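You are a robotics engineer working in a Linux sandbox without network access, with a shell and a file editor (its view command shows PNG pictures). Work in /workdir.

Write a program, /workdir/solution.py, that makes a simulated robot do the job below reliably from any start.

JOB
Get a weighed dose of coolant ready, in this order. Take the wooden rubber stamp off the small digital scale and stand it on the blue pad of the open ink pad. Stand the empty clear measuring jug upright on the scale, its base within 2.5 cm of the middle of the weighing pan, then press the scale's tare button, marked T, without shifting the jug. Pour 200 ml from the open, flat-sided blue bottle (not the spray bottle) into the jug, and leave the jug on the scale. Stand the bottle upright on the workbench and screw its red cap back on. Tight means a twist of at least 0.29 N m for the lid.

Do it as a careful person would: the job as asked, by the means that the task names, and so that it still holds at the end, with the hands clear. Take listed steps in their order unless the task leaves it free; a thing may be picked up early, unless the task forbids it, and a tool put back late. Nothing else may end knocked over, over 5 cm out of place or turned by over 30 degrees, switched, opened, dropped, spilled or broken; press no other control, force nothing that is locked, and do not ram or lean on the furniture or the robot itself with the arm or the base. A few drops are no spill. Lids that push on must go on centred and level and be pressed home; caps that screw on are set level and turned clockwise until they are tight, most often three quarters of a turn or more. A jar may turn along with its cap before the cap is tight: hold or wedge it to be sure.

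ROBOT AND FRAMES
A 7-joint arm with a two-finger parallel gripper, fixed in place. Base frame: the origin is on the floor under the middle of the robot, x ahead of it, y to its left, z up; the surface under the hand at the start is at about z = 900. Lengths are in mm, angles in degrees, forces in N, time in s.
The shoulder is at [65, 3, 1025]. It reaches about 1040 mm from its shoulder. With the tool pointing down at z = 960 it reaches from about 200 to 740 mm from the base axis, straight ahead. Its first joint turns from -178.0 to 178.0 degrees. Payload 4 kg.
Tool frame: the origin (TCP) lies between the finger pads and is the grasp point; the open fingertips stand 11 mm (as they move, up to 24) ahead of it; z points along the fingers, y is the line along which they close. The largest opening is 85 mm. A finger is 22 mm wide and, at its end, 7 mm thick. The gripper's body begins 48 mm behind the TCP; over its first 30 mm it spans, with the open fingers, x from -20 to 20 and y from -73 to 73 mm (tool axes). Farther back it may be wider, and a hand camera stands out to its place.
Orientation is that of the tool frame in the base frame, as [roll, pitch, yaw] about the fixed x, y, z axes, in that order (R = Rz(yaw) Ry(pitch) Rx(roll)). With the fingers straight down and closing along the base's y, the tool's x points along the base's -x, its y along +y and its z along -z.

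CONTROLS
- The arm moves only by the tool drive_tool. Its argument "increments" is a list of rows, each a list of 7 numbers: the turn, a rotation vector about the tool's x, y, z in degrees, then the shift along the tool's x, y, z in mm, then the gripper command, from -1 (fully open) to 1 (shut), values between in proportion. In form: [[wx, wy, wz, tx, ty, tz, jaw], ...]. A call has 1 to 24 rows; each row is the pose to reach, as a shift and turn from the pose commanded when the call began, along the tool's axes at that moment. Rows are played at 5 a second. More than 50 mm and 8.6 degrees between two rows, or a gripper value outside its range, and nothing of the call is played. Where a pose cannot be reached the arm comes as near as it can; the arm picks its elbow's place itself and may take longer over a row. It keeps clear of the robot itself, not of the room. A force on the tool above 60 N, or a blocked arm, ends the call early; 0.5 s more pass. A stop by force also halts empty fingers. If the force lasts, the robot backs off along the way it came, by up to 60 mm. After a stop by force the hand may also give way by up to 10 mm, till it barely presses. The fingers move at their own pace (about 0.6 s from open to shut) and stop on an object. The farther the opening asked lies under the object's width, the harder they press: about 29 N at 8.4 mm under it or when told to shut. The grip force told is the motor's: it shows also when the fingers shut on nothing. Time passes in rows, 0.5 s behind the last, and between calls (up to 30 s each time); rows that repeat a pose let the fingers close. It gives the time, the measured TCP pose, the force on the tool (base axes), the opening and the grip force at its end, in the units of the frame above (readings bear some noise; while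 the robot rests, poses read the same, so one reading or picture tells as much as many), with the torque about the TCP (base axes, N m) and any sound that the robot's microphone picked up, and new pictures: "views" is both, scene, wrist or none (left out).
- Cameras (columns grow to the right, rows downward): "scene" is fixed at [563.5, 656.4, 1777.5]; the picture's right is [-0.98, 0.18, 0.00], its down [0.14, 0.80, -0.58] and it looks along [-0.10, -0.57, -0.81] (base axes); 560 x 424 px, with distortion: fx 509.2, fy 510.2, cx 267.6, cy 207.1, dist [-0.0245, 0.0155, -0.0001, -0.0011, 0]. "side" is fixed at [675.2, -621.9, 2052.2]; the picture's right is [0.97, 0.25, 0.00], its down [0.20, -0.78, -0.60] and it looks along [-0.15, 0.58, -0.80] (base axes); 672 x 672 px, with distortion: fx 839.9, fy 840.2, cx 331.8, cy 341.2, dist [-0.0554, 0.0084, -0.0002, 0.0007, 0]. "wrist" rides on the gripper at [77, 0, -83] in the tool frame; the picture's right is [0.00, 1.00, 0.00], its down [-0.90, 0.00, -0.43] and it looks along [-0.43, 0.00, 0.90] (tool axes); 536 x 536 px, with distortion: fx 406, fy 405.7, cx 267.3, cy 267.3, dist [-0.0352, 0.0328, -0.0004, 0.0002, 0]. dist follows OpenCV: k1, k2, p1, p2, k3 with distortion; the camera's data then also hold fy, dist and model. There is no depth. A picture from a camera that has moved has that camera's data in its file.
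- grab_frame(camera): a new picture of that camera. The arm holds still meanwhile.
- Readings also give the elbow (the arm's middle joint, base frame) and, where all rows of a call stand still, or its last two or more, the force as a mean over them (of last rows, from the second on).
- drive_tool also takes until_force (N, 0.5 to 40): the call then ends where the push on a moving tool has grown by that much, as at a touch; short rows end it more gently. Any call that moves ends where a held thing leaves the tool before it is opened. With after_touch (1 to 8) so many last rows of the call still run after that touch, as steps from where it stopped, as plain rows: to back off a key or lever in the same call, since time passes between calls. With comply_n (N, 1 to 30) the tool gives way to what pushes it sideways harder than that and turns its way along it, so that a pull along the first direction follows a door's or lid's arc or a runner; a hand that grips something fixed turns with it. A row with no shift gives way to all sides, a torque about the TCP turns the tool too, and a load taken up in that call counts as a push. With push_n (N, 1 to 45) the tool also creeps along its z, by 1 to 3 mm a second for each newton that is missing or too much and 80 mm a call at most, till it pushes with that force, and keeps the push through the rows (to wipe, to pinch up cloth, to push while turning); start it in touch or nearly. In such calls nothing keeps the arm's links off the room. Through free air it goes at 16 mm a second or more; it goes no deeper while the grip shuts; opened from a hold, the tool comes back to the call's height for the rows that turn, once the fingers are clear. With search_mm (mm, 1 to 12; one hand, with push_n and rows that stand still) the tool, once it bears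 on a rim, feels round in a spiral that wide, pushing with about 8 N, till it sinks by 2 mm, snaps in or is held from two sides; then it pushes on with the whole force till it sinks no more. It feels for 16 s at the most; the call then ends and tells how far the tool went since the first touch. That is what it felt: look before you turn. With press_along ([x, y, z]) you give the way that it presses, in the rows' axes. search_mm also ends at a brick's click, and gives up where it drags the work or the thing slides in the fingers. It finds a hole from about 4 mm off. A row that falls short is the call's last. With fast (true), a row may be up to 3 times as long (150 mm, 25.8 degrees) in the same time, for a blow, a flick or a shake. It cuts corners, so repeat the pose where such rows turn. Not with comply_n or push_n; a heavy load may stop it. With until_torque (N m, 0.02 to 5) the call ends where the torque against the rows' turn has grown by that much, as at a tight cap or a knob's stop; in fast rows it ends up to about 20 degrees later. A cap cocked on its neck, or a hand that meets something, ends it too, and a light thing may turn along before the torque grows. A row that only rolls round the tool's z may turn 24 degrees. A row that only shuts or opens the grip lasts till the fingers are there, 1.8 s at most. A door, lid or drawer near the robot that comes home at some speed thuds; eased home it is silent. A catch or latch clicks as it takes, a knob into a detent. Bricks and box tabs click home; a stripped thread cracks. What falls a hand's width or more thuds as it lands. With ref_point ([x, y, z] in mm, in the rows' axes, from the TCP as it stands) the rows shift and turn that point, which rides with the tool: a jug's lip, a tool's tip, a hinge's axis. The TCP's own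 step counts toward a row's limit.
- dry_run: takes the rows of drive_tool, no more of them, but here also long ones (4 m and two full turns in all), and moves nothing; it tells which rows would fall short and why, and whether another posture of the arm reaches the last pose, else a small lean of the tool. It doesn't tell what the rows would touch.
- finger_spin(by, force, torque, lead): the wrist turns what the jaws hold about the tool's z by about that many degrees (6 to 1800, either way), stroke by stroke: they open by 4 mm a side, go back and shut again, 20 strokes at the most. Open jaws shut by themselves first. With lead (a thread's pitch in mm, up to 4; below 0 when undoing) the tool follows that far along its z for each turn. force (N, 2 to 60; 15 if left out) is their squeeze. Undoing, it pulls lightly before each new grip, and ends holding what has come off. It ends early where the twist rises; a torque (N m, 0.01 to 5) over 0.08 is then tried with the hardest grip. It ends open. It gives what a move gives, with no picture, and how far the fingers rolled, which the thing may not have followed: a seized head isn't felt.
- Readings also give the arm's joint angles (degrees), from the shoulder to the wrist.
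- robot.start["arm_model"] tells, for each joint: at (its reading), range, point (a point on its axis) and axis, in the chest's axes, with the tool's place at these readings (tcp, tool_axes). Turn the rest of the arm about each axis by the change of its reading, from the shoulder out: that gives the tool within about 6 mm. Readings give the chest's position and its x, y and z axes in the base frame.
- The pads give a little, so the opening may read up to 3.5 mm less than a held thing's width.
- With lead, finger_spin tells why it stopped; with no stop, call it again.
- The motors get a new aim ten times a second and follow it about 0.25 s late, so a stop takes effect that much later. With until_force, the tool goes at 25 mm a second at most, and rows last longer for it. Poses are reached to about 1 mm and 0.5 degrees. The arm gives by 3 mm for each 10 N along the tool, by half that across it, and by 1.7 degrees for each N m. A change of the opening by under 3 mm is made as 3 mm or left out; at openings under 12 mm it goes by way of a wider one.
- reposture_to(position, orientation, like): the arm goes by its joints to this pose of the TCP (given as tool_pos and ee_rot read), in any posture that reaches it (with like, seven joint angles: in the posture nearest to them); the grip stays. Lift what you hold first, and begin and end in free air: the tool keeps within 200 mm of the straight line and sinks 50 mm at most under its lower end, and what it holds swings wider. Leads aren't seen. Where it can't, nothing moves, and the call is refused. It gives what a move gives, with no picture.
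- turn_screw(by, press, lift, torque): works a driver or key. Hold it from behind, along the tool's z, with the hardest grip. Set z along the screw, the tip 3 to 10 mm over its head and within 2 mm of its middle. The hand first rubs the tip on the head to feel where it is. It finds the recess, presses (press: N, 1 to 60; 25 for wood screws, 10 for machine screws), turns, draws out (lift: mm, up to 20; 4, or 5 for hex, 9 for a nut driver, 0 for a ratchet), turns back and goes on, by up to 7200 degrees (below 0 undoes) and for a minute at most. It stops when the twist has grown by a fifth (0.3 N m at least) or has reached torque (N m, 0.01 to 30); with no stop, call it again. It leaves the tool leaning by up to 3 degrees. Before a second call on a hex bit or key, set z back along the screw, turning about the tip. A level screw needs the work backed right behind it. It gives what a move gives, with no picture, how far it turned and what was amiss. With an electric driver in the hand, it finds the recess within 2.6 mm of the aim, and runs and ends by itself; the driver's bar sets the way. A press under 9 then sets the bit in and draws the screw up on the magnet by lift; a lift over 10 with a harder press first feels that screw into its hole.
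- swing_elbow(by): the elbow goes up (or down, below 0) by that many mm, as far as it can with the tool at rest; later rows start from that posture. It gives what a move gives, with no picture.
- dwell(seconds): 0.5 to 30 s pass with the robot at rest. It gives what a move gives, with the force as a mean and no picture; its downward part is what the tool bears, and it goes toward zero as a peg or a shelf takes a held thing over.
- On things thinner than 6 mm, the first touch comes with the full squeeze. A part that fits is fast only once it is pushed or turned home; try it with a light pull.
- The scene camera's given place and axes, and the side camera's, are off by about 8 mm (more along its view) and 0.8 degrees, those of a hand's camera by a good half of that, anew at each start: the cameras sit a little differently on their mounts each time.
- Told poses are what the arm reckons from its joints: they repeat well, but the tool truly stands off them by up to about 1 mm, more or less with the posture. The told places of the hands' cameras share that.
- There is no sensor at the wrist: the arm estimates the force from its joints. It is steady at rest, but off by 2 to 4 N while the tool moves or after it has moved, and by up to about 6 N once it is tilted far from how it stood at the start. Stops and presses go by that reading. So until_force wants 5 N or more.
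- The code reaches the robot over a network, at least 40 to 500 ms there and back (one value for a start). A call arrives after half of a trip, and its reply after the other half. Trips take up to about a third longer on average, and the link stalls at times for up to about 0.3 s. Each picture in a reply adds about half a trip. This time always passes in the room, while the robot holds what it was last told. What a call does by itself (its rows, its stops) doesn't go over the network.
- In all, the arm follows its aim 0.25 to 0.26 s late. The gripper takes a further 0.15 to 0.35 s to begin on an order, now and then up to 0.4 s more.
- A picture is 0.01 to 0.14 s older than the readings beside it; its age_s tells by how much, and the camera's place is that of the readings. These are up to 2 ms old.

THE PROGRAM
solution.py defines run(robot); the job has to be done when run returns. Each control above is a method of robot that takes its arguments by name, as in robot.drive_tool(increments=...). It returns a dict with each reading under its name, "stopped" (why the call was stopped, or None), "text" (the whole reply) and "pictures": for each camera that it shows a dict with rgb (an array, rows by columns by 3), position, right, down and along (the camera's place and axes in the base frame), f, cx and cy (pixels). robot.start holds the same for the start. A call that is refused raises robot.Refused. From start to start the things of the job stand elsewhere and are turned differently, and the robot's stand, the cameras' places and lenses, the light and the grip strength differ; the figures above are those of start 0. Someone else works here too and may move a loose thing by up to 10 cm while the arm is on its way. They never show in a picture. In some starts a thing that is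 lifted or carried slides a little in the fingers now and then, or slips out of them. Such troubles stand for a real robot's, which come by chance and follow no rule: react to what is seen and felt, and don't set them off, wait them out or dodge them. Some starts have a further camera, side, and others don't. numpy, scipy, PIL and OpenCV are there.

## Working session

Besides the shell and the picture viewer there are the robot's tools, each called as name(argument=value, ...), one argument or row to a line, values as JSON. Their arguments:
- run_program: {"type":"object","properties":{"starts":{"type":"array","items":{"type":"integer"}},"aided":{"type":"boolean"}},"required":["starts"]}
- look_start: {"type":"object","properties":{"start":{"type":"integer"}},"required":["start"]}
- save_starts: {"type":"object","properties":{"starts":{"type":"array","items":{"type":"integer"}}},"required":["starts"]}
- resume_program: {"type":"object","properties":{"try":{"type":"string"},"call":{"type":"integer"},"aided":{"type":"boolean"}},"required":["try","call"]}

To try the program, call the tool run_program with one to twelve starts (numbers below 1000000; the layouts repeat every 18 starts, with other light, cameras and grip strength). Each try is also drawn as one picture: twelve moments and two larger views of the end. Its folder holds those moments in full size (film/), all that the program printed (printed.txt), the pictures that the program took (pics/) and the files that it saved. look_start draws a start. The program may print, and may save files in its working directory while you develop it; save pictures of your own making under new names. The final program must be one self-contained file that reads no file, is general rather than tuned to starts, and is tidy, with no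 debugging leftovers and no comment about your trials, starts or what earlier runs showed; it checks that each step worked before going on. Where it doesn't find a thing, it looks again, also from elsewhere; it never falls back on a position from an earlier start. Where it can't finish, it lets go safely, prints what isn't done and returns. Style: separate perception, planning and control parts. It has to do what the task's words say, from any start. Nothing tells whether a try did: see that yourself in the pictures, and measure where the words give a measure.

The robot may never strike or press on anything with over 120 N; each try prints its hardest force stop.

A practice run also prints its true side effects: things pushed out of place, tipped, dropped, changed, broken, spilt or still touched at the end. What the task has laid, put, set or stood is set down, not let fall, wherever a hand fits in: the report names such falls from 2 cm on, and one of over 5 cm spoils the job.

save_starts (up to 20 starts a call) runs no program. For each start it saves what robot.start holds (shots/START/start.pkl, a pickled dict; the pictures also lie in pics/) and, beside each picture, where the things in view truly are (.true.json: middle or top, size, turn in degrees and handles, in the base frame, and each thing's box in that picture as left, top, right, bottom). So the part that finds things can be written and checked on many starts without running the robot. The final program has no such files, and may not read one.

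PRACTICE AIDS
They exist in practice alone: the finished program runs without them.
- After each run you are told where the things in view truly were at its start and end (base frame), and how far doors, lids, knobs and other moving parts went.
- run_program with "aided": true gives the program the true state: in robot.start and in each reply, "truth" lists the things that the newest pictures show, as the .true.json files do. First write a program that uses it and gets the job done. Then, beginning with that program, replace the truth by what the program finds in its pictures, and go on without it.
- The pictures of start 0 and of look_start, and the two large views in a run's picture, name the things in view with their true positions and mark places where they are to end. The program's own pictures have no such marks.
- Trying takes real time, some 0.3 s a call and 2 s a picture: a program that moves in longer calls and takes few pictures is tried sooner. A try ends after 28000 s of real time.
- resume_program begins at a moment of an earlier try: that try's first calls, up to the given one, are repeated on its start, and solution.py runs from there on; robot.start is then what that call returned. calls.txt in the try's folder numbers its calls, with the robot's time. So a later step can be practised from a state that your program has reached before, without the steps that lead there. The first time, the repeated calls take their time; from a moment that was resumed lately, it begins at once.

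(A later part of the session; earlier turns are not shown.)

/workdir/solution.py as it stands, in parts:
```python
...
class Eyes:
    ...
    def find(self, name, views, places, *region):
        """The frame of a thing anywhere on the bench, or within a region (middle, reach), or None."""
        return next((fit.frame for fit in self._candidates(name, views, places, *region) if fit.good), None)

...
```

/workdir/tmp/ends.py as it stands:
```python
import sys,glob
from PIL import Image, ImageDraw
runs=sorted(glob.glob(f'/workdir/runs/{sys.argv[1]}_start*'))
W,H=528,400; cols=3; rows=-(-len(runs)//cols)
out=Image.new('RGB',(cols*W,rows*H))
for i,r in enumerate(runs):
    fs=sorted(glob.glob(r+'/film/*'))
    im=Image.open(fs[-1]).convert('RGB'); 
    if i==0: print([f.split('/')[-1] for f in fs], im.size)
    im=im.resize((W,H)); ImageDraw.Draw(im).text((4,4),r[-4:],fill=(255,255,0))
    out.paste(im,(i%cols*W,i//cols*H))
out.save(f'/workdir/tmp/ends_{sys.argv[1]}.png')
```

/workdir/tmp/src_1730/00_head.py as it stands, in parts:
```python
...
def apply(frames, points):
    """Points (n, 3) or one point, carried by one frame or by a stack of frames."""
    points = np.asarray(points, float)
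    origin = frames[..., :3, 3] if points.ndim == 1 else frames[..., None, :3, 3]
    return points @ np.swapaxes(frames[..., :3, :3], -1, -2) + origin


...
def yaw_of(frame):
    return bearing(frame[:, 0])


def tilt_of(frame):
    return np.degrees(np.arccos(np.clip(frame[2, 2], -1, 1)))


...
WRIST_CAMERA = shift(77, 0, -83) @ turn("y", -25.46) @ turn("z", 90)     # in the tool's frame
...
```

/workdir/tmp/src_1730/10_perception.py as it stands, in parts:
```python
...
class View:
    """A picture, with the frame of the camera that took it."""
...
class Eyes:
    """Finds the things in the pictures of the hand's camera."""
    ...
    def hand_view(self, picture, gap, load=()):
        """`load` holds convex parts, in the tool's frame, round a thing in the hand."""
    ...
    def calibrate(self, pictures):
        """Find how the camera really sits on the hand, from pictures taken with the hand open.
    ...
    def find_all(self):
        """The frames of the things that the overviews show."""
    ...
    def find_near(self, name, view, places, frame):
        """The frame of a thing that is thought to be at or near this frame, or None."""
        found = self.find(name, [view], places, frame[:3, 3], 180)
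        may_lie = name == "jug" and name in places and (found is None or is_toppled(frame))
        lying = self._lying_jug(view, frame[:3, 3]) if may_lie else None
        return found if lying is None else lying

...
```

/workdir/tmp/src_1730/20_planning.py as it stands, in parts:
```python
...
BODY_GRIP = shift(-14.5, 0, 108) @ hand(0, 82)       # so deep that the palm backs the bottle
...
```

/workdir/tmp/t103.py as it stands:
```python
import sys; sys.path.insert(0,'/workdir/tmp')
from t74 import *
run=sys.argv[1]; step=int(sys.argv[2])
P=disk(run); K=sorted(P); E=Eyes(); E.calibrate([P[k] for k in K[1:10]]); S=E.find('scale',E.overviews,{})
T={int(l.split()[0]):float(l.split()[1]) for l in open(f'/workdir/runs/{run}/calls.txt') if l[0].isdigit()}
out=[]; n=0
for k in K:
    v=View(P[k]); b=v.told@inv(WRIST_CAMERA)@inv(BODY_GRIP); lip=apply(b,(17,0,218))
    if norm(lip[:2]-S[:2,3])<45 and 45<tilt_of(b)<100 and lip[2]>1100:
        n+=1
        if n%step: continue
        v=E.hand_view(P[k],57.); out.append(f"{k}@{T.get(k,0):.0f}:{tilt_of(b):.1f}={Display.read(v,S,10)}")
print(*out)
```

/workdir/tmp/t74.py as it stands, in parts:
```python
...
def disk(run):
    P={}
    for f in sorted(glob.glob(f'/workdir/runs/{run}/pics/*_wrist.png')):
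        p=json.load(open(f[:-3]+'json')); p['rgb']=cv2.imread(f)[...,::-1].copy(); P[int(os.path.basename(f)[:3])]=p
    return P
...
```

View /workdir/tmp/ends_039.png

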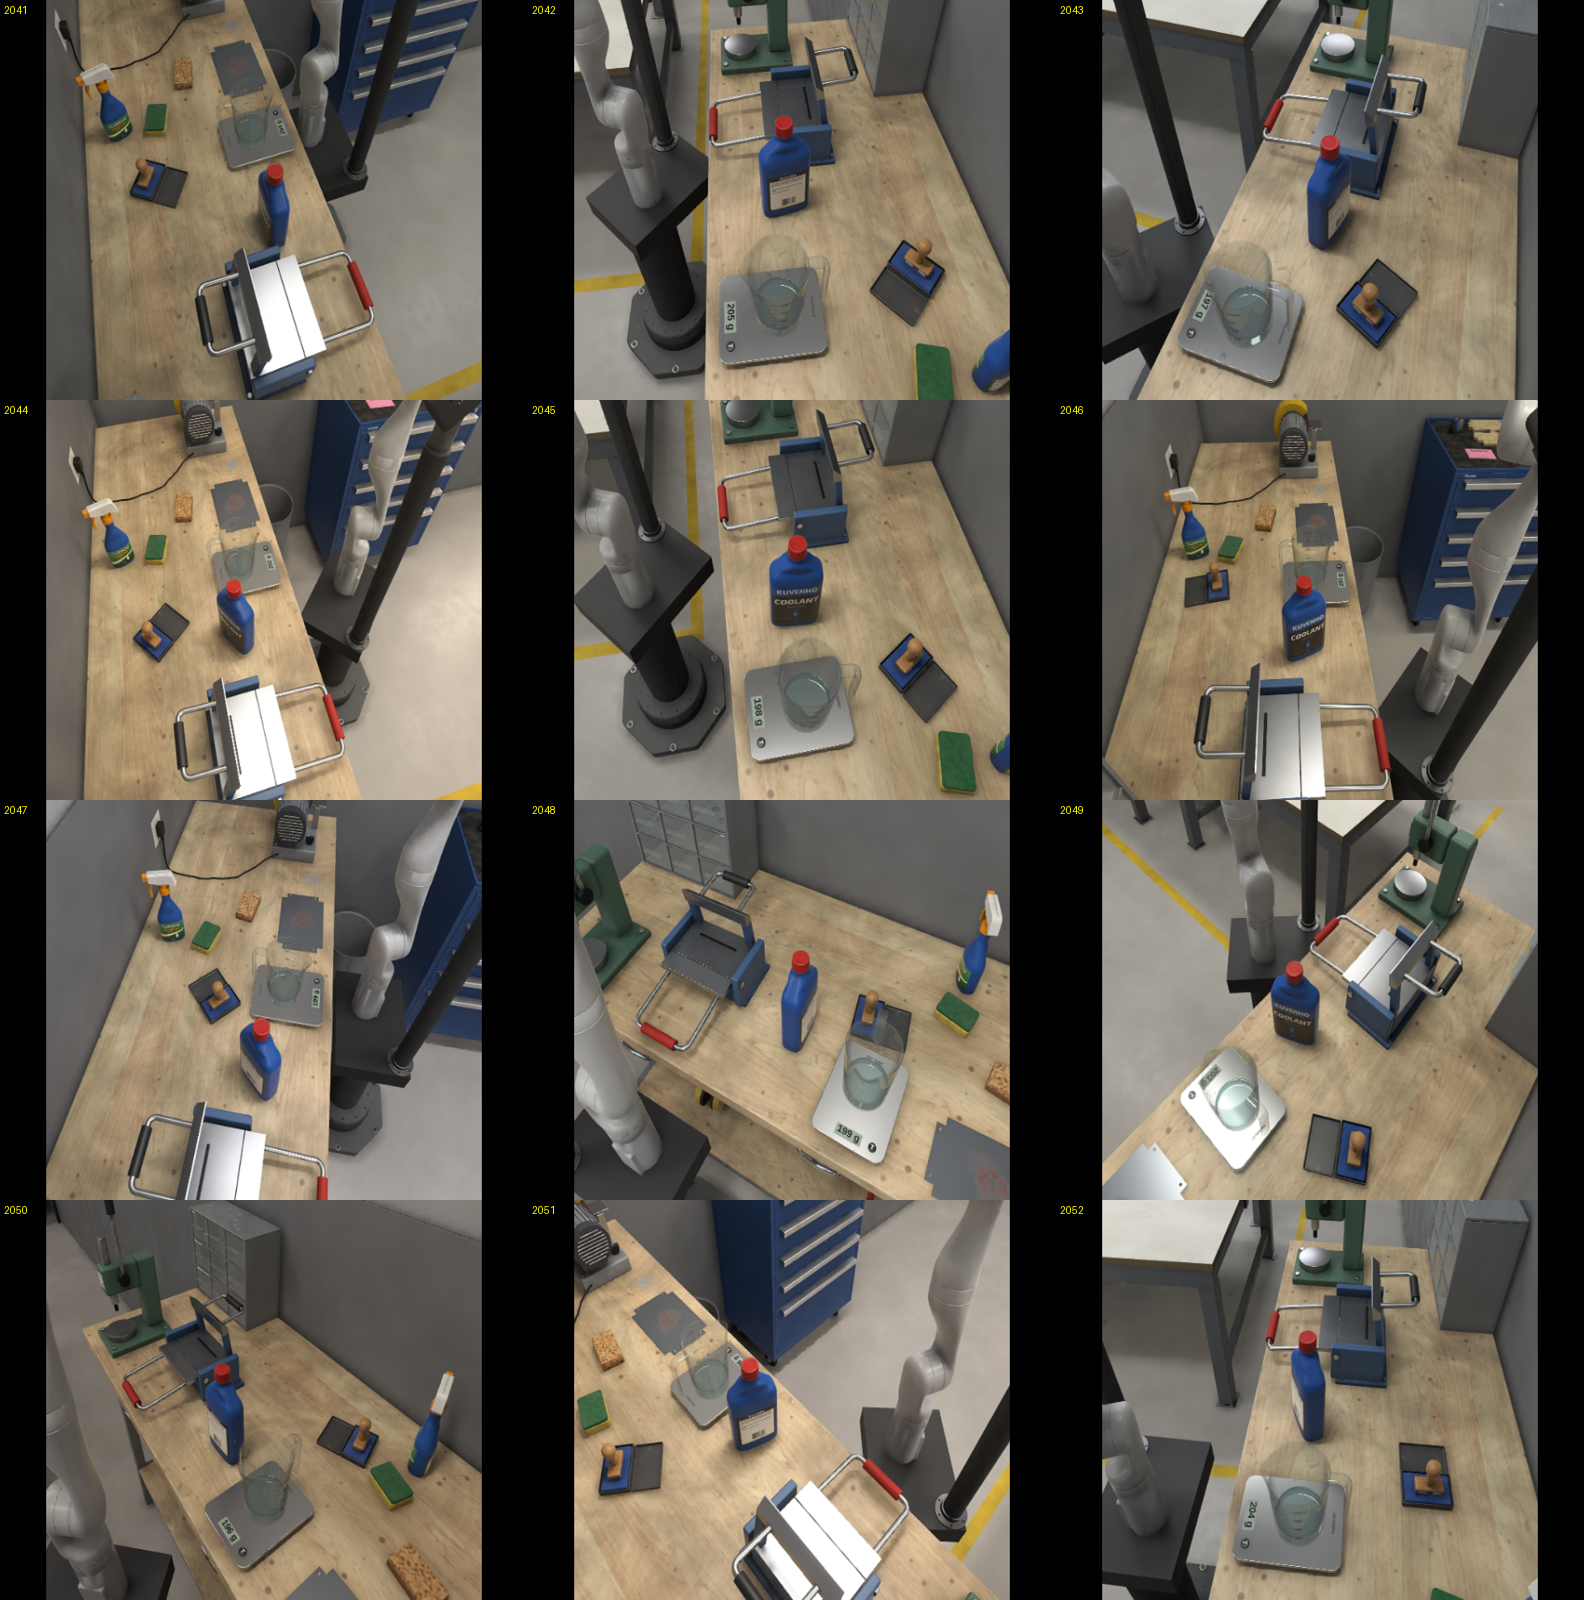

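run_program(
  starts=[2053,2054,2055,2056,2057,2058],
)

```text
start 2053: the program ran to its end; ended at 424 s after 217 calls; force stops 0; side effects: none; picture: runs/043_start2053/film.png
truly, at the start (base frame, mm): rubber stamp middle [414.0, -20.0, 957.0], turned 0.0 degrees; ink top [833.0, -35.0, 914.0], turned 6.0 degrees; measuring jug middle [629.0, 142.0, 972.0], turned 0.0 degrees; bench scale pan top [414.0, -20.0, 918.0], turned -90.0 degrees; bench scale tare button middle [310.0, -75.0, 919.0], slid to -0.0 (shut 0.0, open 2.0); coolant bottle middle [307.0, 223.0, 1011.0], turned 94.0 degrees; workbench top top [596.0, 30.0, 900.0], turned -90.0 degrees; bench scale middle [396.0, -20.0, 909.0], turned -90.0 degrees
truly, at the end (base frame, mm): rubber stamp middle [835.0, -37.0, 953.0], turned 6.0 degrees; ink top [833.0, -35.0, 914.0], turned 6.0 degrees; measuring jug middle [427.0, -19.0, 990.0], turned 0.0 degrees; bench scale pan top [414.0, -20.0, 918.0], turned -90.0 degrees; bench scale tare button middle [310.0, -75.0, 919.0], slid to -0.0 (shut 0.0, open 2.0); coolant bottle middle [380.0, 198.0, 1011.0], turned 96.0 degrees; workbench top top [596.0, 30.0, 900.0], turned -90.0 degrees
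truly, parts that move: bench scale tare button slides from 0 (shut) to 2 (open) mm: -0 at the start, -0 to 1.8 on the way, -0 at the end; folder bending handle turns from 0 (shut) to 100 (open) degrees: -0 at the start, -0 to -0 on the way, -0 at the end; folder clamp turns from 0 (shut) to 80 (open) degrees: 80 at the start, 80 to 80 on the way, 80 at the end; press lever turns from 0 (shut) to 80 (open) degrees: -0 at the start, -0 to -0 on the way, -0 at the end; degreaser bottle trigger turns from 0 (shut) to 20 (open) degrees: -0 at the start, -0 to -0 on the way, -0 at the end; middle workbench drawer slides from 0 (shut) to 445 (open) mm: 0 at the start, 0 to 0 on the way, 0 at the end
The scale shows 202 g.

start 2054: the program ran to its end; ended at 414 s after 196 calls; force stops 0; side effects: none; picture: runs/043_start2054/film.png
truly, at the start (base frame, mm): rubber stamp middle [208.0, -378.0, 957.0], turned -45.0 degrees; ink top [478.0, -458.0, 914.0], turned -8.0 degrees; measuring jug middle [684.0, -275.0, 972.0], turned -45.0 degrees; bench scale pan top [208.0, -378.0, 918.0], turned -135.0 degrees; bench scale tare button middle [96.0, -343.0, 919.0], slid to -0.0 (shut 0.0, open 2.0); coolant bottle middle [287.0, -205.0, 1011.0], turned 65.0 degrees; workbench top top [372.0, -471.0, 900.0], turned -135.0 degrees; lid middle [389.0, -78.0, 911.0], turned -45.0 degrees; folder bending handle middle [528.0, -5.0, 962.0], turned to -0.0 degrees (shut 0.0, open 100.0); folder clamp middle [676.0, -153.0, 1064.0], turned to 80.0 degrees (shut 0.0, open 80.0)
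truly, at the end (base frame, mm): rubber stamp middle [477.0, -460.0, 953.0], turned -7.0 degrees; ink top [478.0, -458.0, 914.0], turned -8.0 degrees; measuring jug middle [216.0, -389.0, 990.0], turned -44.0 degrees; bench scale pan top [208.0, -378.0, 918.0], turned -135.0 degrees; bench scale tare button middle [96.0, -343.0, 919.0], slid to -0.0 (shut 0.0, open 2.0); coolant bottle middle [288.0, -210.0, 1011.0], turned 37.0 degrees; workbench top top [372.0, -471.0, 900.0], turned -135.0 degrees
truly, parts that move: bench scale tare button slides from 0 (shut) to 2 (open) mm: -0 at the start, -0 to 1.5 on the way, -0 at the end; folder bending handle turns from 0 (shut) to 100 (open) degrees: -0 at the start, -0 to -0 on the way, -0 at the end; folder clamp turns from 0 (shut) to 80 (open) degrees: 80 at the start, 80 to 80 on the way, 80 at the end; press lever turns from 0 (shut) to 80 (open) degrees: -0 at the start, -0 to -0 on the way, -0 at the end; degreaser bottle trigger turns from 0 (shut) to 20 (open) degrees: -0 at the start, -0 to -0 on the way, -0 at the end; top right parts cabinet drawer slides from 0 (shut) to 125 (open) mm: 0 at the start, 0 to 0 on the way, 0 at the end; middle right parts cabinet drawer slides from 0 (shut) to 125 (open) mm: 0 at the start, 0 to 0 on the way, 0 at the end; bottom right parts cabinet drawer slides from 0 (shut) to 125 (open) mm: 0 at the start, 0 to 0 on the way, 0 at the end
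The scale shows 201 g.

start 2055: the program ran to its end; ended at 401 s after 229 calls; force stops 0; side effects: none; picture: runs/043_start2055/film.png
truly, at the start (base frame, mm): rubber stamp middle [414.0, 180.0, 957.0], turned 0.0 degrees; ink top [759.0, 164.0, 914.0], turned 5.0 degrees; measuring jug middle [632.0, 359.0, 972.0], turned 0.0 degrees; bench scale pan top [414.0, 180.0, 918.0], turned -90.0 degrees; bench scale tare button middle [310.0, 125.0, 919.0], slid to -0.0 (shut 0.0, open 2.0); coolant bottle middle [415.0, 361.0, 1011.0], turned 37.0 degrees; workbench top top [596.0, 230.0, 900.0], turned -90.0 degrees; bench scale middle [396.0, 180.0, 909.0], turned -90.0 degrees; thick steel plate middle [376.0, -110.0, 901.0], turned 91.0 degrees
truly, at the end (base frame, mm): rubber stamp middle [761.0, 164.0, 953.0], turned 7.0 degrees; ink top [759.0, 164.0, 914.0], turned 5.0 degrees; measuring jug middle [429.0, 180.0, 990.0], turned -4.0 degrees; bench scale pan top [414.0, 180.0, 918.0], turned -90.0 degrees; bench scale tare button middle [310.0, 125.0, 919.0], slid to -0.0 (shut 0.0, open 2.0); coolant bottle middle [409.0, 365.0, 1011.0], turned -44.0 degrees; workbench top top [596.0, 230.0, 900.0], turned -90.0 degrees
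truly, parts that move: bench scale tare button slides from 0 (shut) to 2 (open) mm: -0 at the start, -0 to 1.6 on the way, -0 at the end; degreaser bottle trigger turns from 0 (shut) to 20 (open) degrees: -0 at the start, -0 to -0 on the way, -0 at the end; folder bending handle turns from 0 (shut) to 100 (open) degrees: -0 at the start, -0 to -0 on the way, -0 at the end; folder clamp turns from 0 (shut) to 80 (open) degrees: 80 at the start, 80 to 80 on the way, 80 at the end; middle workbench drawer slides from 0 (shut) to 445 (open) mm: 0 at the start, 0 to 0 on the way, 0 at the end
The scale shows 200 g.

start 2056: the program ran to its end; ended at 402 s after 218 calls; force stops 0; side effects: none; picture: runs/043_start2056/film.png
truly, at the start (base frame, mm): rubber stamp middle [660.0, -4.0, 957.0], turned 45.0 degrees; ink top [838.0, 251.0, 914.0], turned -180.0 degrees; measuring jug middle [686.0, 425.0, 972.0], turned 45.0 degrees; bench scale pan top [660.0, -4.0, 918.0], turned -45.0 degrees; bench scale tare button middle [626.0, -117.0, 919.0], slid to -0.0 (shut 0.0, open 2.0); coolant bottle middle [548.0, 231.0, 1011.0], turned 152.0 degrees; workbench top top [754.0, 160.0, 900.0], turned -45.0 degrees
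truly, at the end (base frame, mm): rubber stamp middle [839.0, 253.0, 953.0], turned -1.0 degrees; ink top [838.0, 251.0, 914.0], turned -180.0 degrees; measuring jug middle [668.0, 5.0, 990.0], turned 46.0 degrees; bench scale pan top [660.0, -4.0, 918.0], turned -45.0 degrees; bench scale tare button middle [626.0, -117.0, 919.0], slid to -0.0 (shut 0.0, open 2.0); coolant bottle middle [520.0, 227.0, 1011.0], turned 42.0 degrees; workbench top top [754.0, 160.0, 900.0], turned -45.0 degrees
truly, parts that move: bench scale tare button slides from 0 (shut) to 2 (open) mm: -0 at the start, -0 to 1.6 on the way, -0 at the end; press lever turns from 0 (shut) to 80 (open) degrees: -0 at the start, -0 to -0 on the way, -0 at the end; folder bending handle turns from 0 (shut) to 100 (open) degrees: -0 at the start, -0 to -0 on the way, -0 at the end; folder clamp turns from 0 (shut) to 80 (open) degrees: 80 at the start, 80 to 80 on the way, 80 at the end; top right parts cabinet drawer slides from 0 (shut) to 125 (open) mm: 0 at the start, 0 to 0 on the way, 0 at the end; middle right parts cabinet drawer slides from 0 (shut) to 125 (open) mm: 0 at the start, 0 to 0 on the way, 0 at the end; bottom right parts cabinet drawer slides from 0 (shut) to 125 (open) mm: 0 at the start, 0 to 0 on the way, 0 at the end
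The scale shows 198 g.

start 2057: the program ran to its end; ended at 403 s after 227 calls; force stops 0; side effects: none; picture: runs/043_start2057/film.png
truly, at the start (base frame, mm): rubber stamp middle [364.0, -520.0, 957.0], turned 0.0 degrees; ink top [769.0, -438.0, 914.0], turned -156.0 degrees; measuring jug middle [679.0, -257.0, 972.0], turned 0.0 degrees; bench scale pan top [364.0, -520.0, 918.0], turned -90.0 degrees; bench scale tare button middle [260.0, -575.0, 919.0], slid to -0.0 (shut 0.0, open 2.0); coolant bottle middle [348.0, -336.0, 1011.0], turned 25.0 degrees; workbench top top [546.0, -470.0, 900.0], turned -90.0 degrees; lid middle [280.0, -180.0, 911.0], turned 0.0 degrees; folder bending handle middle [327.0, -30.0, 962.0], turned to -0.0 degrees (shut 0.0, open 100.0); folder clamp middle [537.0, -30.0, 1064.0], turned to 80.0 degrees (shut 0.0, open 80.0); bench scale middle [346.0, -520.0, 909.0], turned -90.0 degrees
truly, at the end (base frame, mm): rubber stamp middle [771.0, -438.0, 953.0], turned 24.0 degrees; ink top [769.0, -438.0, 914.0], turned -156.0 degrees; measuring jug middle [375.0, -520.0, 990.0], turned 0.0 degrees; bench scale pan top [364.0, -520.0, 918.0], turned -90.0 degrees; bench scale tare button middle [260.0, -575.0, 919.0], slid to -0.0 (shut 0.0, open 2.0); coolant bottle middle [359.0, -329.0, 1011.0], turned 5.0 degrees; workbench top top [546.0, -470.0, 900.0], turned -90.0 degrees; press lever middle [351.0, 265.0, 1243.0], turned to -0.0 degrees (shut 0.0, open 80.0); press ram middle [316.0, 310.0, 1127.0], slid to 0.0 (shut 0.0, open 69.0); marking die middle [316.0, 310.0, 1020.0], slid to -0.0 (shut 0.0, open 12.0)
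truly, parts that move: bench scale tare button slides from 0 (shut) to 2 (open) mm: -0 at the start, -0 to 1.5 on the way, -0 at the end; folder bending handle turns from 0 (shut) to 100 (open) degrees: -0 at the start, -0 to -0 on the way, -0 at the end; folder clamp turns from 0 (shut) to 80 (open) degrees: 80 at the start, 80 to 80 on the way, 80 at the end; press lever turns from 0 (shut) to 80 (open) degrees: -0 at the start, -0 to -0 on the way, -0 at the end; press ram slides from 0 (shut) to 69 (open) mm: 0 at the start, 0 to 0 on the way, 0 at the end; marking die slides from 0 (shut) to 12 (open) mm: -0 at the start, -0 to -0 on the way, -0 at the end; top right parts cabinet drawer slides from 0 (shut) to 125 (open) mm: 0 at the start, 0 to 0 on the way, 0 at the end; top middle parts cabinet drawer slides from 0 (shut) to 125 (open) mm: 0 at the start, 0 to 0 on the way, 0 at the end
The scale shows 198 g.
Setback: not where it was: the bottle.

start 2058: the program ran to its end; ended at 456 s after 220 calls; force stops 0; side effects: none; picture: runs/043_start2058/film.png
truly, at the start (base frame, mm): rubber stamp middle [660.0, -75.0, 957.0], turned 45.0 degrees; ink top [848.0, 101.0, 914.0], turned 85.0 degrees; measuring jug middle [587.0, 239.0, 972.0], turned 45.0 degrees; bench scale pan top [660.0, -75.0, 918.0], turned -45.0 degrees; bench scale tare button middle [626.0, -188.0, 919.0], slid to -0.0 (shut 0.0, open 2.0); coolant bottle middle [525.0, 25.0, 1011.0], turned 163.0 degrees; workbench top top [754.0, 89.0, 900.0], turned -45.0 degrees; lid middle [361.0, 106.0, 911.0], turned 45.0 degrees; folder bending handle middle [288.0, 245.0, 962.0], turned to -0.0 degrees (shut 0.0, open 100.0); folder clamp middle [436.0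, 393.0, 1064.0], turned to 80.0 degrees (shut 0.0, open 80.0); bench scale middle [648.0, -88.0, 909.0], turned -45.0 degrees
truly, at the end (base frame, mm): rubber stamp middle [847.0, 102.0, 953.0], turned 85.0 degrees; ink top [848.0, 101.0, 914.0], turned 85.0 degrees; measuring jug middle [672.0, -67.0, 990.0], turned 42.0 degrees; bench scale pan top [660.0, -75.0, 918.0], turned -45.0 degrees; bench scale tare button middle [626.0, -188.0, 919.0], slid to -0.0 (shut 0.0, open 2.0); coolant bottle middle [525.0, 25.0, 1011.0], turned -141.0 degrees; workbench top top [754.0, 89.0, 900.0], turned -45.0 degrees
truly, parts that move: bench scale tare button slides from 0 (shut) to 2 (open) mm: -0 at the start, -0 to 1.6 on the way, -0 at the end; folder bending handle turns from 0 (shut) to 100 (open) degrees: -0 at the start, -0 to -0 on the way, -0 at the end; folder clamp turns from 0 (shut) to 80 (open) degrees: 80 at the start, 80 to 80 on the way, 80 at the end; press lever turns from 0 (shut) to 80 (open) degrees: -0 at the start, -0 to -0 on the way, -0 at the end; press ram slides from 0 (shut) to 69 (open) mm: 0 at the start, 0 to 0 on the way, 0 at the end
The scale shows 198 g.
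```

```bash
cd /workdir; python tmp/ends.py 043; cat tmp/t74.py | head -20; cat > tmp/t120.py <<'EOF'
import sys; sys.path.insert(0,'/workdir/tmp')
from t74 import *
for run in sys.argv[1:]:
    P=disk(run); K=sorted(P); E=Eyes(); E.calibrate([P[k] for k in K[1:10]]); places=E.find_all(); S=places['scale']
    T={int(l.split()[0]):float(l.split()[1]) for l in open(f'/workdir/runs/{run}/calls.txt') if l[0].isdigit()}
    pour=[]
    for k in K:
        b=View(P[k]).told@inv(WRIST_CAMERA)@inv(BODY_GRIP); lip=apply(b,(17,0,218))
        if norm(lip[:2]-S[:2,3])<45 and 62<tilt_of(b)<100 and lip[2]>1100: pour.append(k)
    before=[k for k in K if k<pour[0]][-16:-9]; after=[k for k in K if k>pour[-1]][:9]
    print('==',run); cur=places['bottle']
    for k in before+after:
        tool=View(P[k]).told@inv(WRIST_CAMERA)
        v=E.hand_view(P[k],85.); f=E.find_near('bottle',v,places,cur)
        if f is not None: cur=f
        print(k,T.get(k),'after' if k in after else 'before','tool',np.round(tool[:3,3]),round(180-tilt_of(tool)),'bottle',None if f is None else (np.round(f[:2,3]),round(yaw_of(f))%180))
EOF
python tmp/t120.py 039_start2045 039_start2047 039_start2051 043_start2057
```

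```text
['00_0s.png', '01_18s.png', '02_54s.png', '03_87s.png', '04_112s.png', '05_138s.png', '06_175s.png', '07_210s.png', '08_250s.png', '09_297s.png', '10_381s.png', '11_424s.png'] (640, 400)
import sys; sys.path.insert(0,'/workdir/tmp')
from t70 import *
import json,os
def disk(run):
    P={}
    for f in sorted(glob.glob(f'/workdir/runs/{run}/pics/*_wrist.png')):
        p=json.load(open(f[:-3]+'json')); p['rgb']=cv2.imread(f)[...,::-1].copy(); P[int(os.path.basename(f)[:3])]=p
    return P
if __name__=='__main__':
    P=disk('029_start2011'); K=sorted(P); E=Eyes(); E.calibrate([P[k] for k in K[1:10]]); print(E.wood,E.mount[:3,3])
    ims=[]
    np.set_printoptions(precision=2)
    for k in (117,128,160,192):
        v=E.hand_view(P[k],57.); pts=v.project(apply(v.told@inv(WRIST_CAMERA)@inv(BODY_GRIP),ring(14,186)))
        print(k,sample(v.tones,pts).mean(0),sample(P[k]['rgb'],pts).mean(0),sample(v.clear,pts).mean())
        im=P[k]['rgb'].copy()
        for p in pts: cv2.circle(im,tuple(np.int32(p)),2,(0,255,0),-1)
        ims.append(im)
    montage('m',ims,4,360)
== 039_start2045
86 176.0 before tool [ 612. -156. 1107.] 12 bottle None
90 182.9 before tool [ 486.  108. 1231.] 12 bottle (array([510., 110.]), 170)
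92 186.2 before tool [ 500.  108. 1167.] 12 bottle (array([510., 110.]), 170)
104 205.3 before tool [ 506.   92. 1202.] 12 bottle (array([511., 109.]), 60)
109 209.9 before tool [ 477.   48. 1189.] 58 bottle (array([511., 110.]), 60)
111 211.8 before tool [ 492.   74. 1115.] 80 bottle (array([510., 110.]), 61)
121 222.1 before tool [ 550.  103. 1111.] 58 bottle None
195 339.9 after tool [ 477.   48. 1188.] 58 bottle (array([530., 141.]), 60)
199 355.5 after tool [ 446.   93. 1320.] 22 bottle (array([529., 139.]), 59)
202 361.3 after tool [ 360.  176. 1039.] 0 bottle None
204 364.1 after tool [360. 176. 973.] 0 bottle None
212 376.0 after tool [ 522.  137. 1182.] 0 bottle None
228 404.7 after tool [ 529.  142. 1183.] 0 bottle None
233 409.7 after tool [ 523.  138. 1182.] 0 bottle None
242 None after tool [ 530.  141. 1182.] 1 bottle None
252 None after tool [ 530.  142. 1182.] 1 bottle None
== 039_start2047
88 172.7 before tool [ 257.   70. 1111.] 2 bottle None
92 179.3 before tool [ 433.  423. 1222.] 24 bottle (array([467., 455.]), 178)
94 181.1 before tool [ 452.  439. 1163.] 24 bottle (array([467., 454.]), 178)
108 208.9 before tool [ 362.  361. 1199.] 24 bottle (array([394., 379.]), 165)
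114 214.5 before tool [ 327.  397. 1189.] 58 bottle (array([394., 379.]), 165)
116 216.3 before tool [ 356.  390. 1115.] 80 bottle (array([394., 379.]), 165)
127 225.5 before tool [ 329.  -27. 1111.] 58 bottle None
198 344.7 after tool [ 327.  398. 1189.] 58 bottle (array([409., 375.]), 164)
202 350.8 after tool [ 351.  329. 1320.] 22 bottle (array([409., 375.]), 164)
208 357.6 after tool [ 281.  471. 1039.] 0 bottle None
210 360.4 after tool [282. 471. 973.] 0 bottle None
218 371.9 after tool [ 404.  368. 1185.] 0 bottle None
227 390.8 after tool [ 408.  375. 1185.] 0 bottle None
232 396.6 after tool [ 403.  367. 1185.] 0 bottle None
241 None after tool [ 406.  376. 1185.] 2 bottle None
251 None after tool [ 407.  374. 1185.] 1 bottle None
== 039_start2051
125 256.0 before tool [ 578. -193. 1107.] 12 bottle None
128 267.4 before tool [ 476.   54. 1230.] 12 bottle (array([500.,  57.]), 6)
130 268.4 before tool [ 489.   54. 1166.] 12 bottle (array([500.,  57.]), 6)
142 281.1 before tool [ 466.   40. 1202.] 12 bottle (array([476.,  58.]), 60)
147 286.3 before tool [ 442.   -4. 1189.] 58 bottle (array([477.,  58.]), 60)
149 288.3 before tool [ 457.   23. 1115.] 80 bottle (array([477.,  58.]), 61)
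159 297.3 before tool [ 512.   67. 1111.] 59 bottle None
284 460.8 after tool [ 442.   -4. 1189.] 58 bottle (array([494.,  84.]), 58)
287 467.1 after tool [ 412.   48. 1320.] 22 bottle (array([493.,  82.]), 58)
291 471.6 after tool [ 325.  139. 1039.] 0 bottle None
293 476.2 after tool [325. 138. 974.] 0 bottle None
301 487.8 after tool [ 483.   80. 1182.] 0 bottle None
309 505.0 after tool [ 493.   83. 1182.] 0 bottle None
314 510.2 after tool [ 484.   81. 1182.] 0 bottle None
324 None after tool [ 494.   83. 1182.] 1 bottle None
333 None after tool [ 491.   86. 1182.] 1 bottle None
== 043_start2057
77 159.6 before tool [ 222. -565. 1108.] 12 bottle None
79 163.3 before tool [ 241. -571. 1012.] 12 bottle None
87 177.4 before tool [ 222. -566. 1107.] 12 bottle None
92 184.2 before tool [ 286. -369. 1189.] 58 bottle (array([ 348., -336.]), 25)
94 186.2 before tool [ 311. -354. 1115.] 80 bottle (array([ 349., -337.]), 25)
106 197.3 before tool [ 355. -363. 1111.] 58 bottle None
110 201.0 before tool [ 353. -382. 1131.] 36 bottle None
178 322.3 after tool [ 287. -369. 1189.] 59 bottle (array([ 361., -330.]), 23)
184 336.3 after tool [ 305. -287. 1320.] 22 bottle (array([ 360., -331.]), 24)
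187 340.9 after tool [ 280. -181. 1039.] 0 bottle None
189 342.0 after tool [ 280. -182.  974.] 0 bottle None
197 359.4 after tool [ 357. -326. 1180.] 0 bottle None
206 372.7 after tool [ 360. -330. 1180.] 0 bottle None
211 380.4 after tool [ 356. -326. 1180.] 0 bottle None
220 395.9 after tool [ 359. -330. 1180.] 1 bottle None
230 None after tool [ 358. -330. 1179.] 0 bottle None
```

View /workdir/tmp/ends_043.png

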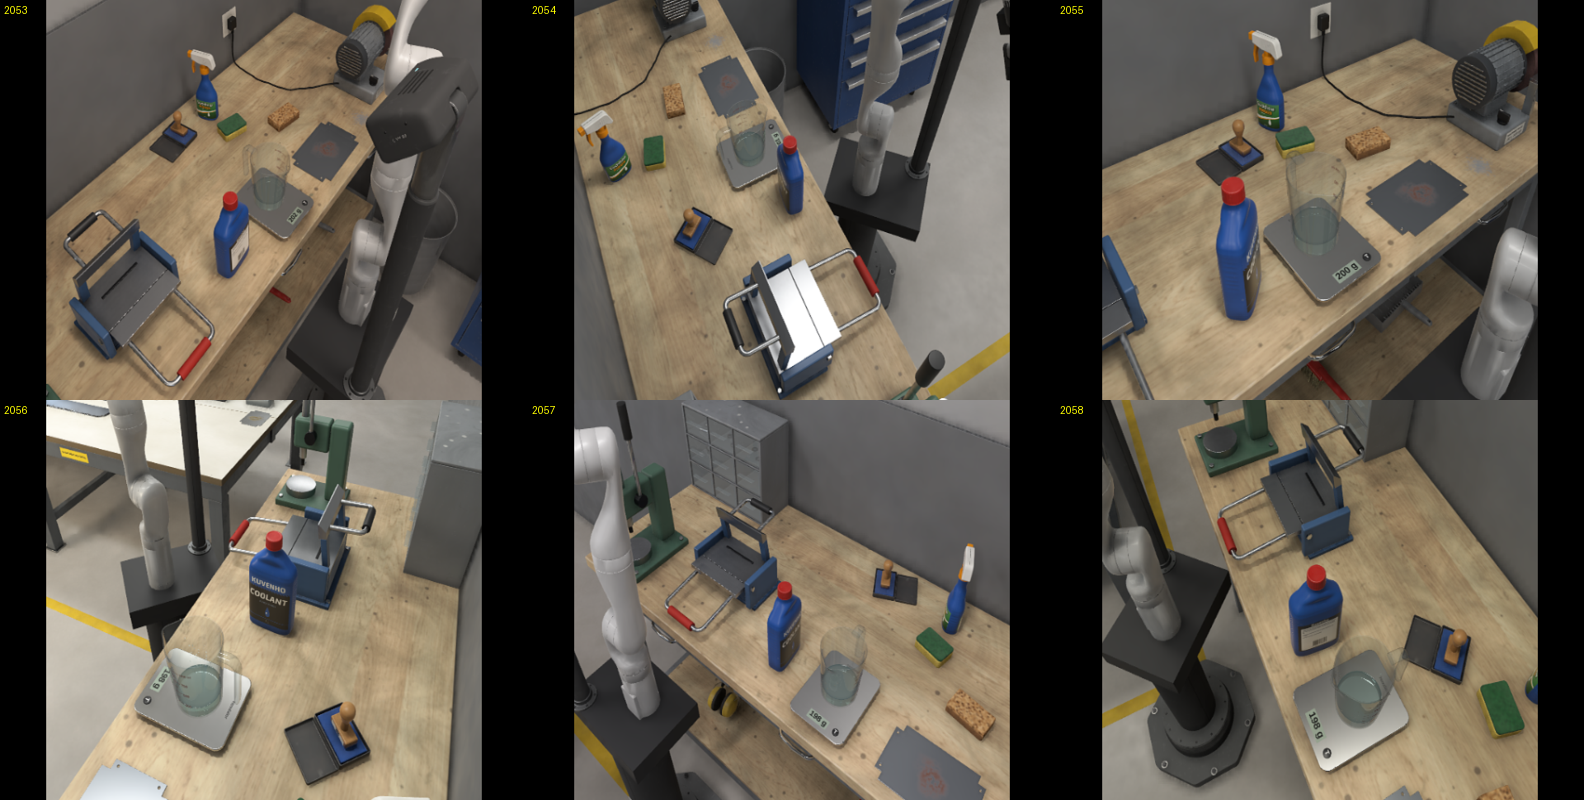

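```bash
cd /workdir; md5sum solution.py; cmp solution.py runs/043_start2058/solution.py && echo same; cat > tmp/t121.py <<'EOF'
import sys; sys.path.insert(0,'/workdir/tmp')
from t74 import *
rows=[]
for run in sys.argv[1:]:
    P=disk(run); K=sorted(P); E=Eyes(); E.calibrate([P[k] for k in K[1:10]]); S=E.find('scale',E.overviews,{})
    pour=[]
    for k in K:
        b=View(P[k]).told@inv(WRIST_CAMERA)@inv(BODY_GRIP); lip=apply(b,(17,0,218))
        if norm(lip[:2]-S[:2,3])<45 and 62<tilt_of(b)<100 and lip[2]>1100: pour.append((k,tilt_of(b)))
    ims=[]
    for k,t in [pour[i] for i in (0,len(pour)//3,2*len(pour)//3,-1)]:
        im=cv2.resize(P[k]['rgb'],(340,340)); cv2.putText(im,f'{run[-4:]} #{k} {t:.0f}deg',(90,330),0,0.55,(255,255,0),2); ims.append(im)
    rows.append(np.hstack(ims))
cv2.imwrite('/workdir/tmp/slides.png',np.vstack(rows)[...,::-1])
EOF
python tmp/t121.py 039_start2045 039_start2047 039_start2051 043_start2057; for r in 039_start2051 039_start2045; do python tmp/t103.py $r 2 | sed 's/[0-9]*@//g'; done
```

```text
611a68caae03a4ac4695277a60658ff6  solution.py
same
303:49.9=0 305:52.8=0 307:56.0=0 309:59.0=0 311:62.1=0 313:65.1=0 316:68.1=0 318:71.0=0 319:74.2=0 320:77.3=0 321:80.2=None 324:81.8=None 328:83.7=12 328:85.0=33 330:86.7=57 331:87.9=91 332:89.3=123 333:90.3=120 335:93.2=None 338:94.5=None 342:94.7=None 345:94.7=None 349:94.6=None 354:95.0=None 371:95.1=None 383:95.1=None 393:95.1=None 402:95.1=None 417:85.0=198 424:85.1=198
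230:49.8=0 232:53.2=0 234:56.1=0 235:58.9=0 237:62.3=0 239:65.1=0 242:68.1=0 244:71.1=0 245:74.0=0 247:76.9=0 249:80.5=0 252:83.4=4 254:84.8=35 260:85.7=70 270:87.2=101 275:87.8=129 278:88.6=154 280:88.6=168 284:89.2=178 287:89.1=188 293:89.1=195 294:89.1=200 297:89.2=201 300:89.6=196 309:84.9=198 314:79.7=198
```

View /workdir/tmp/slides.png

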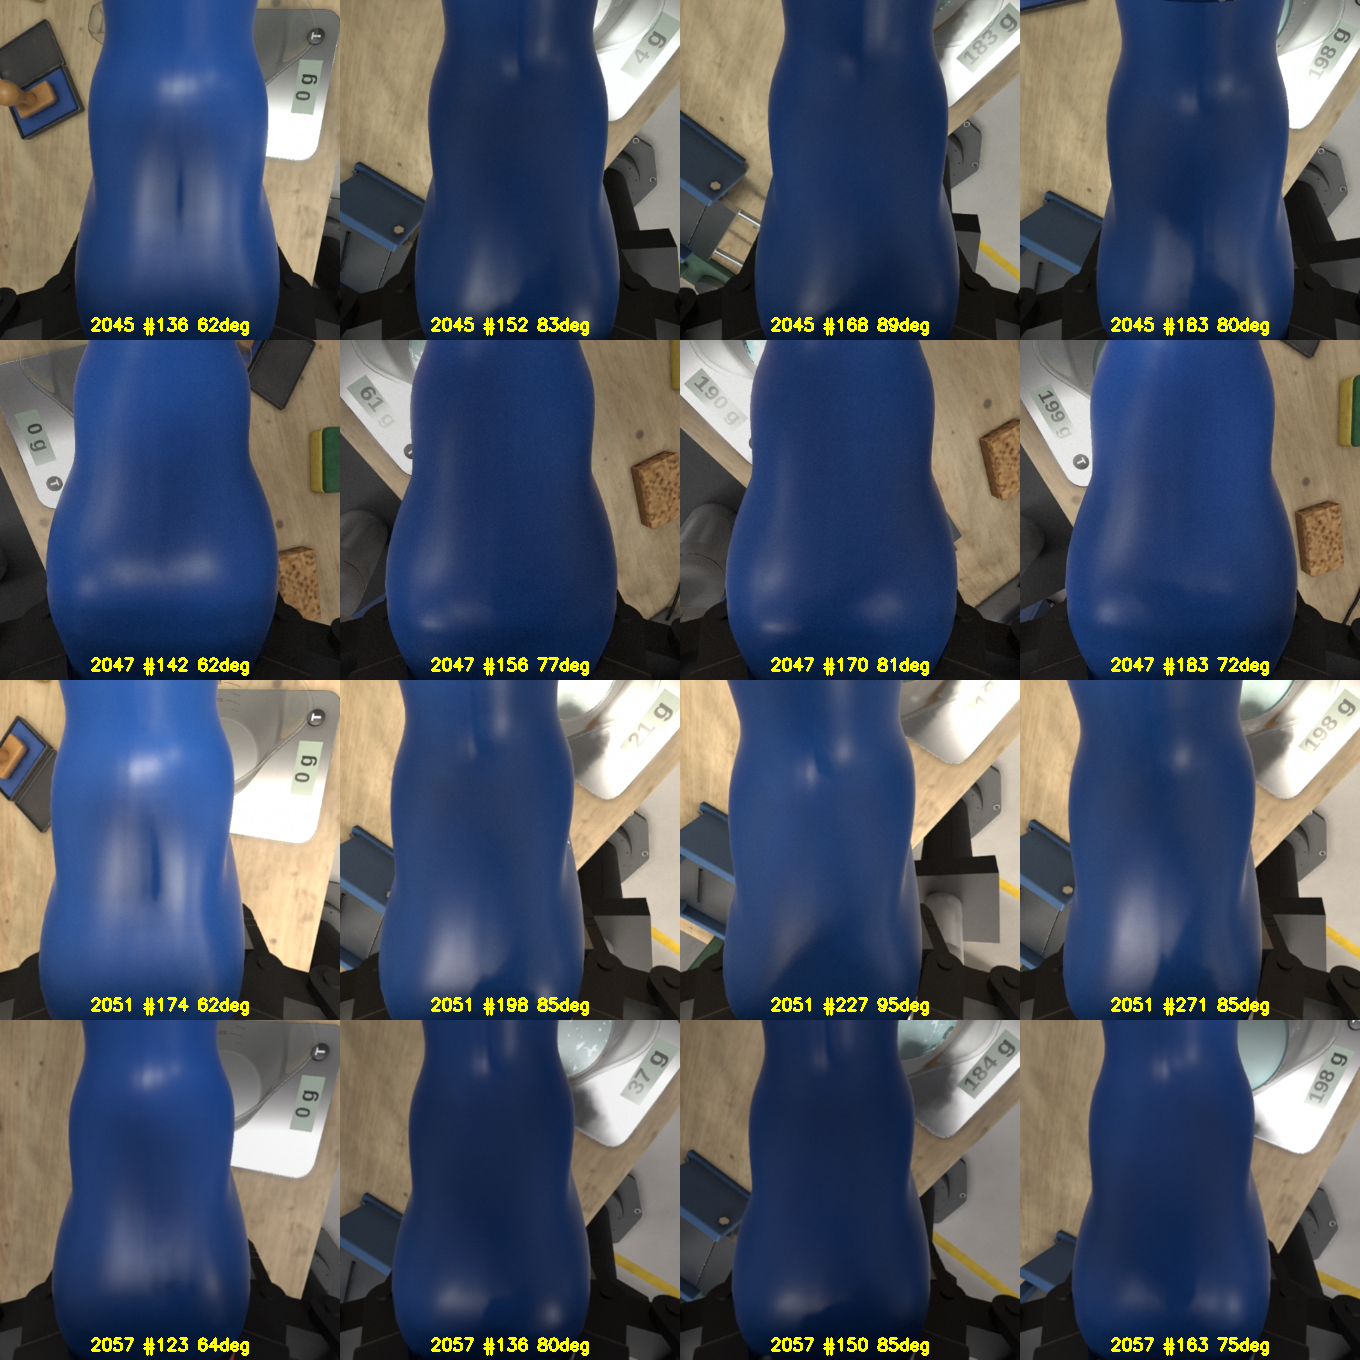

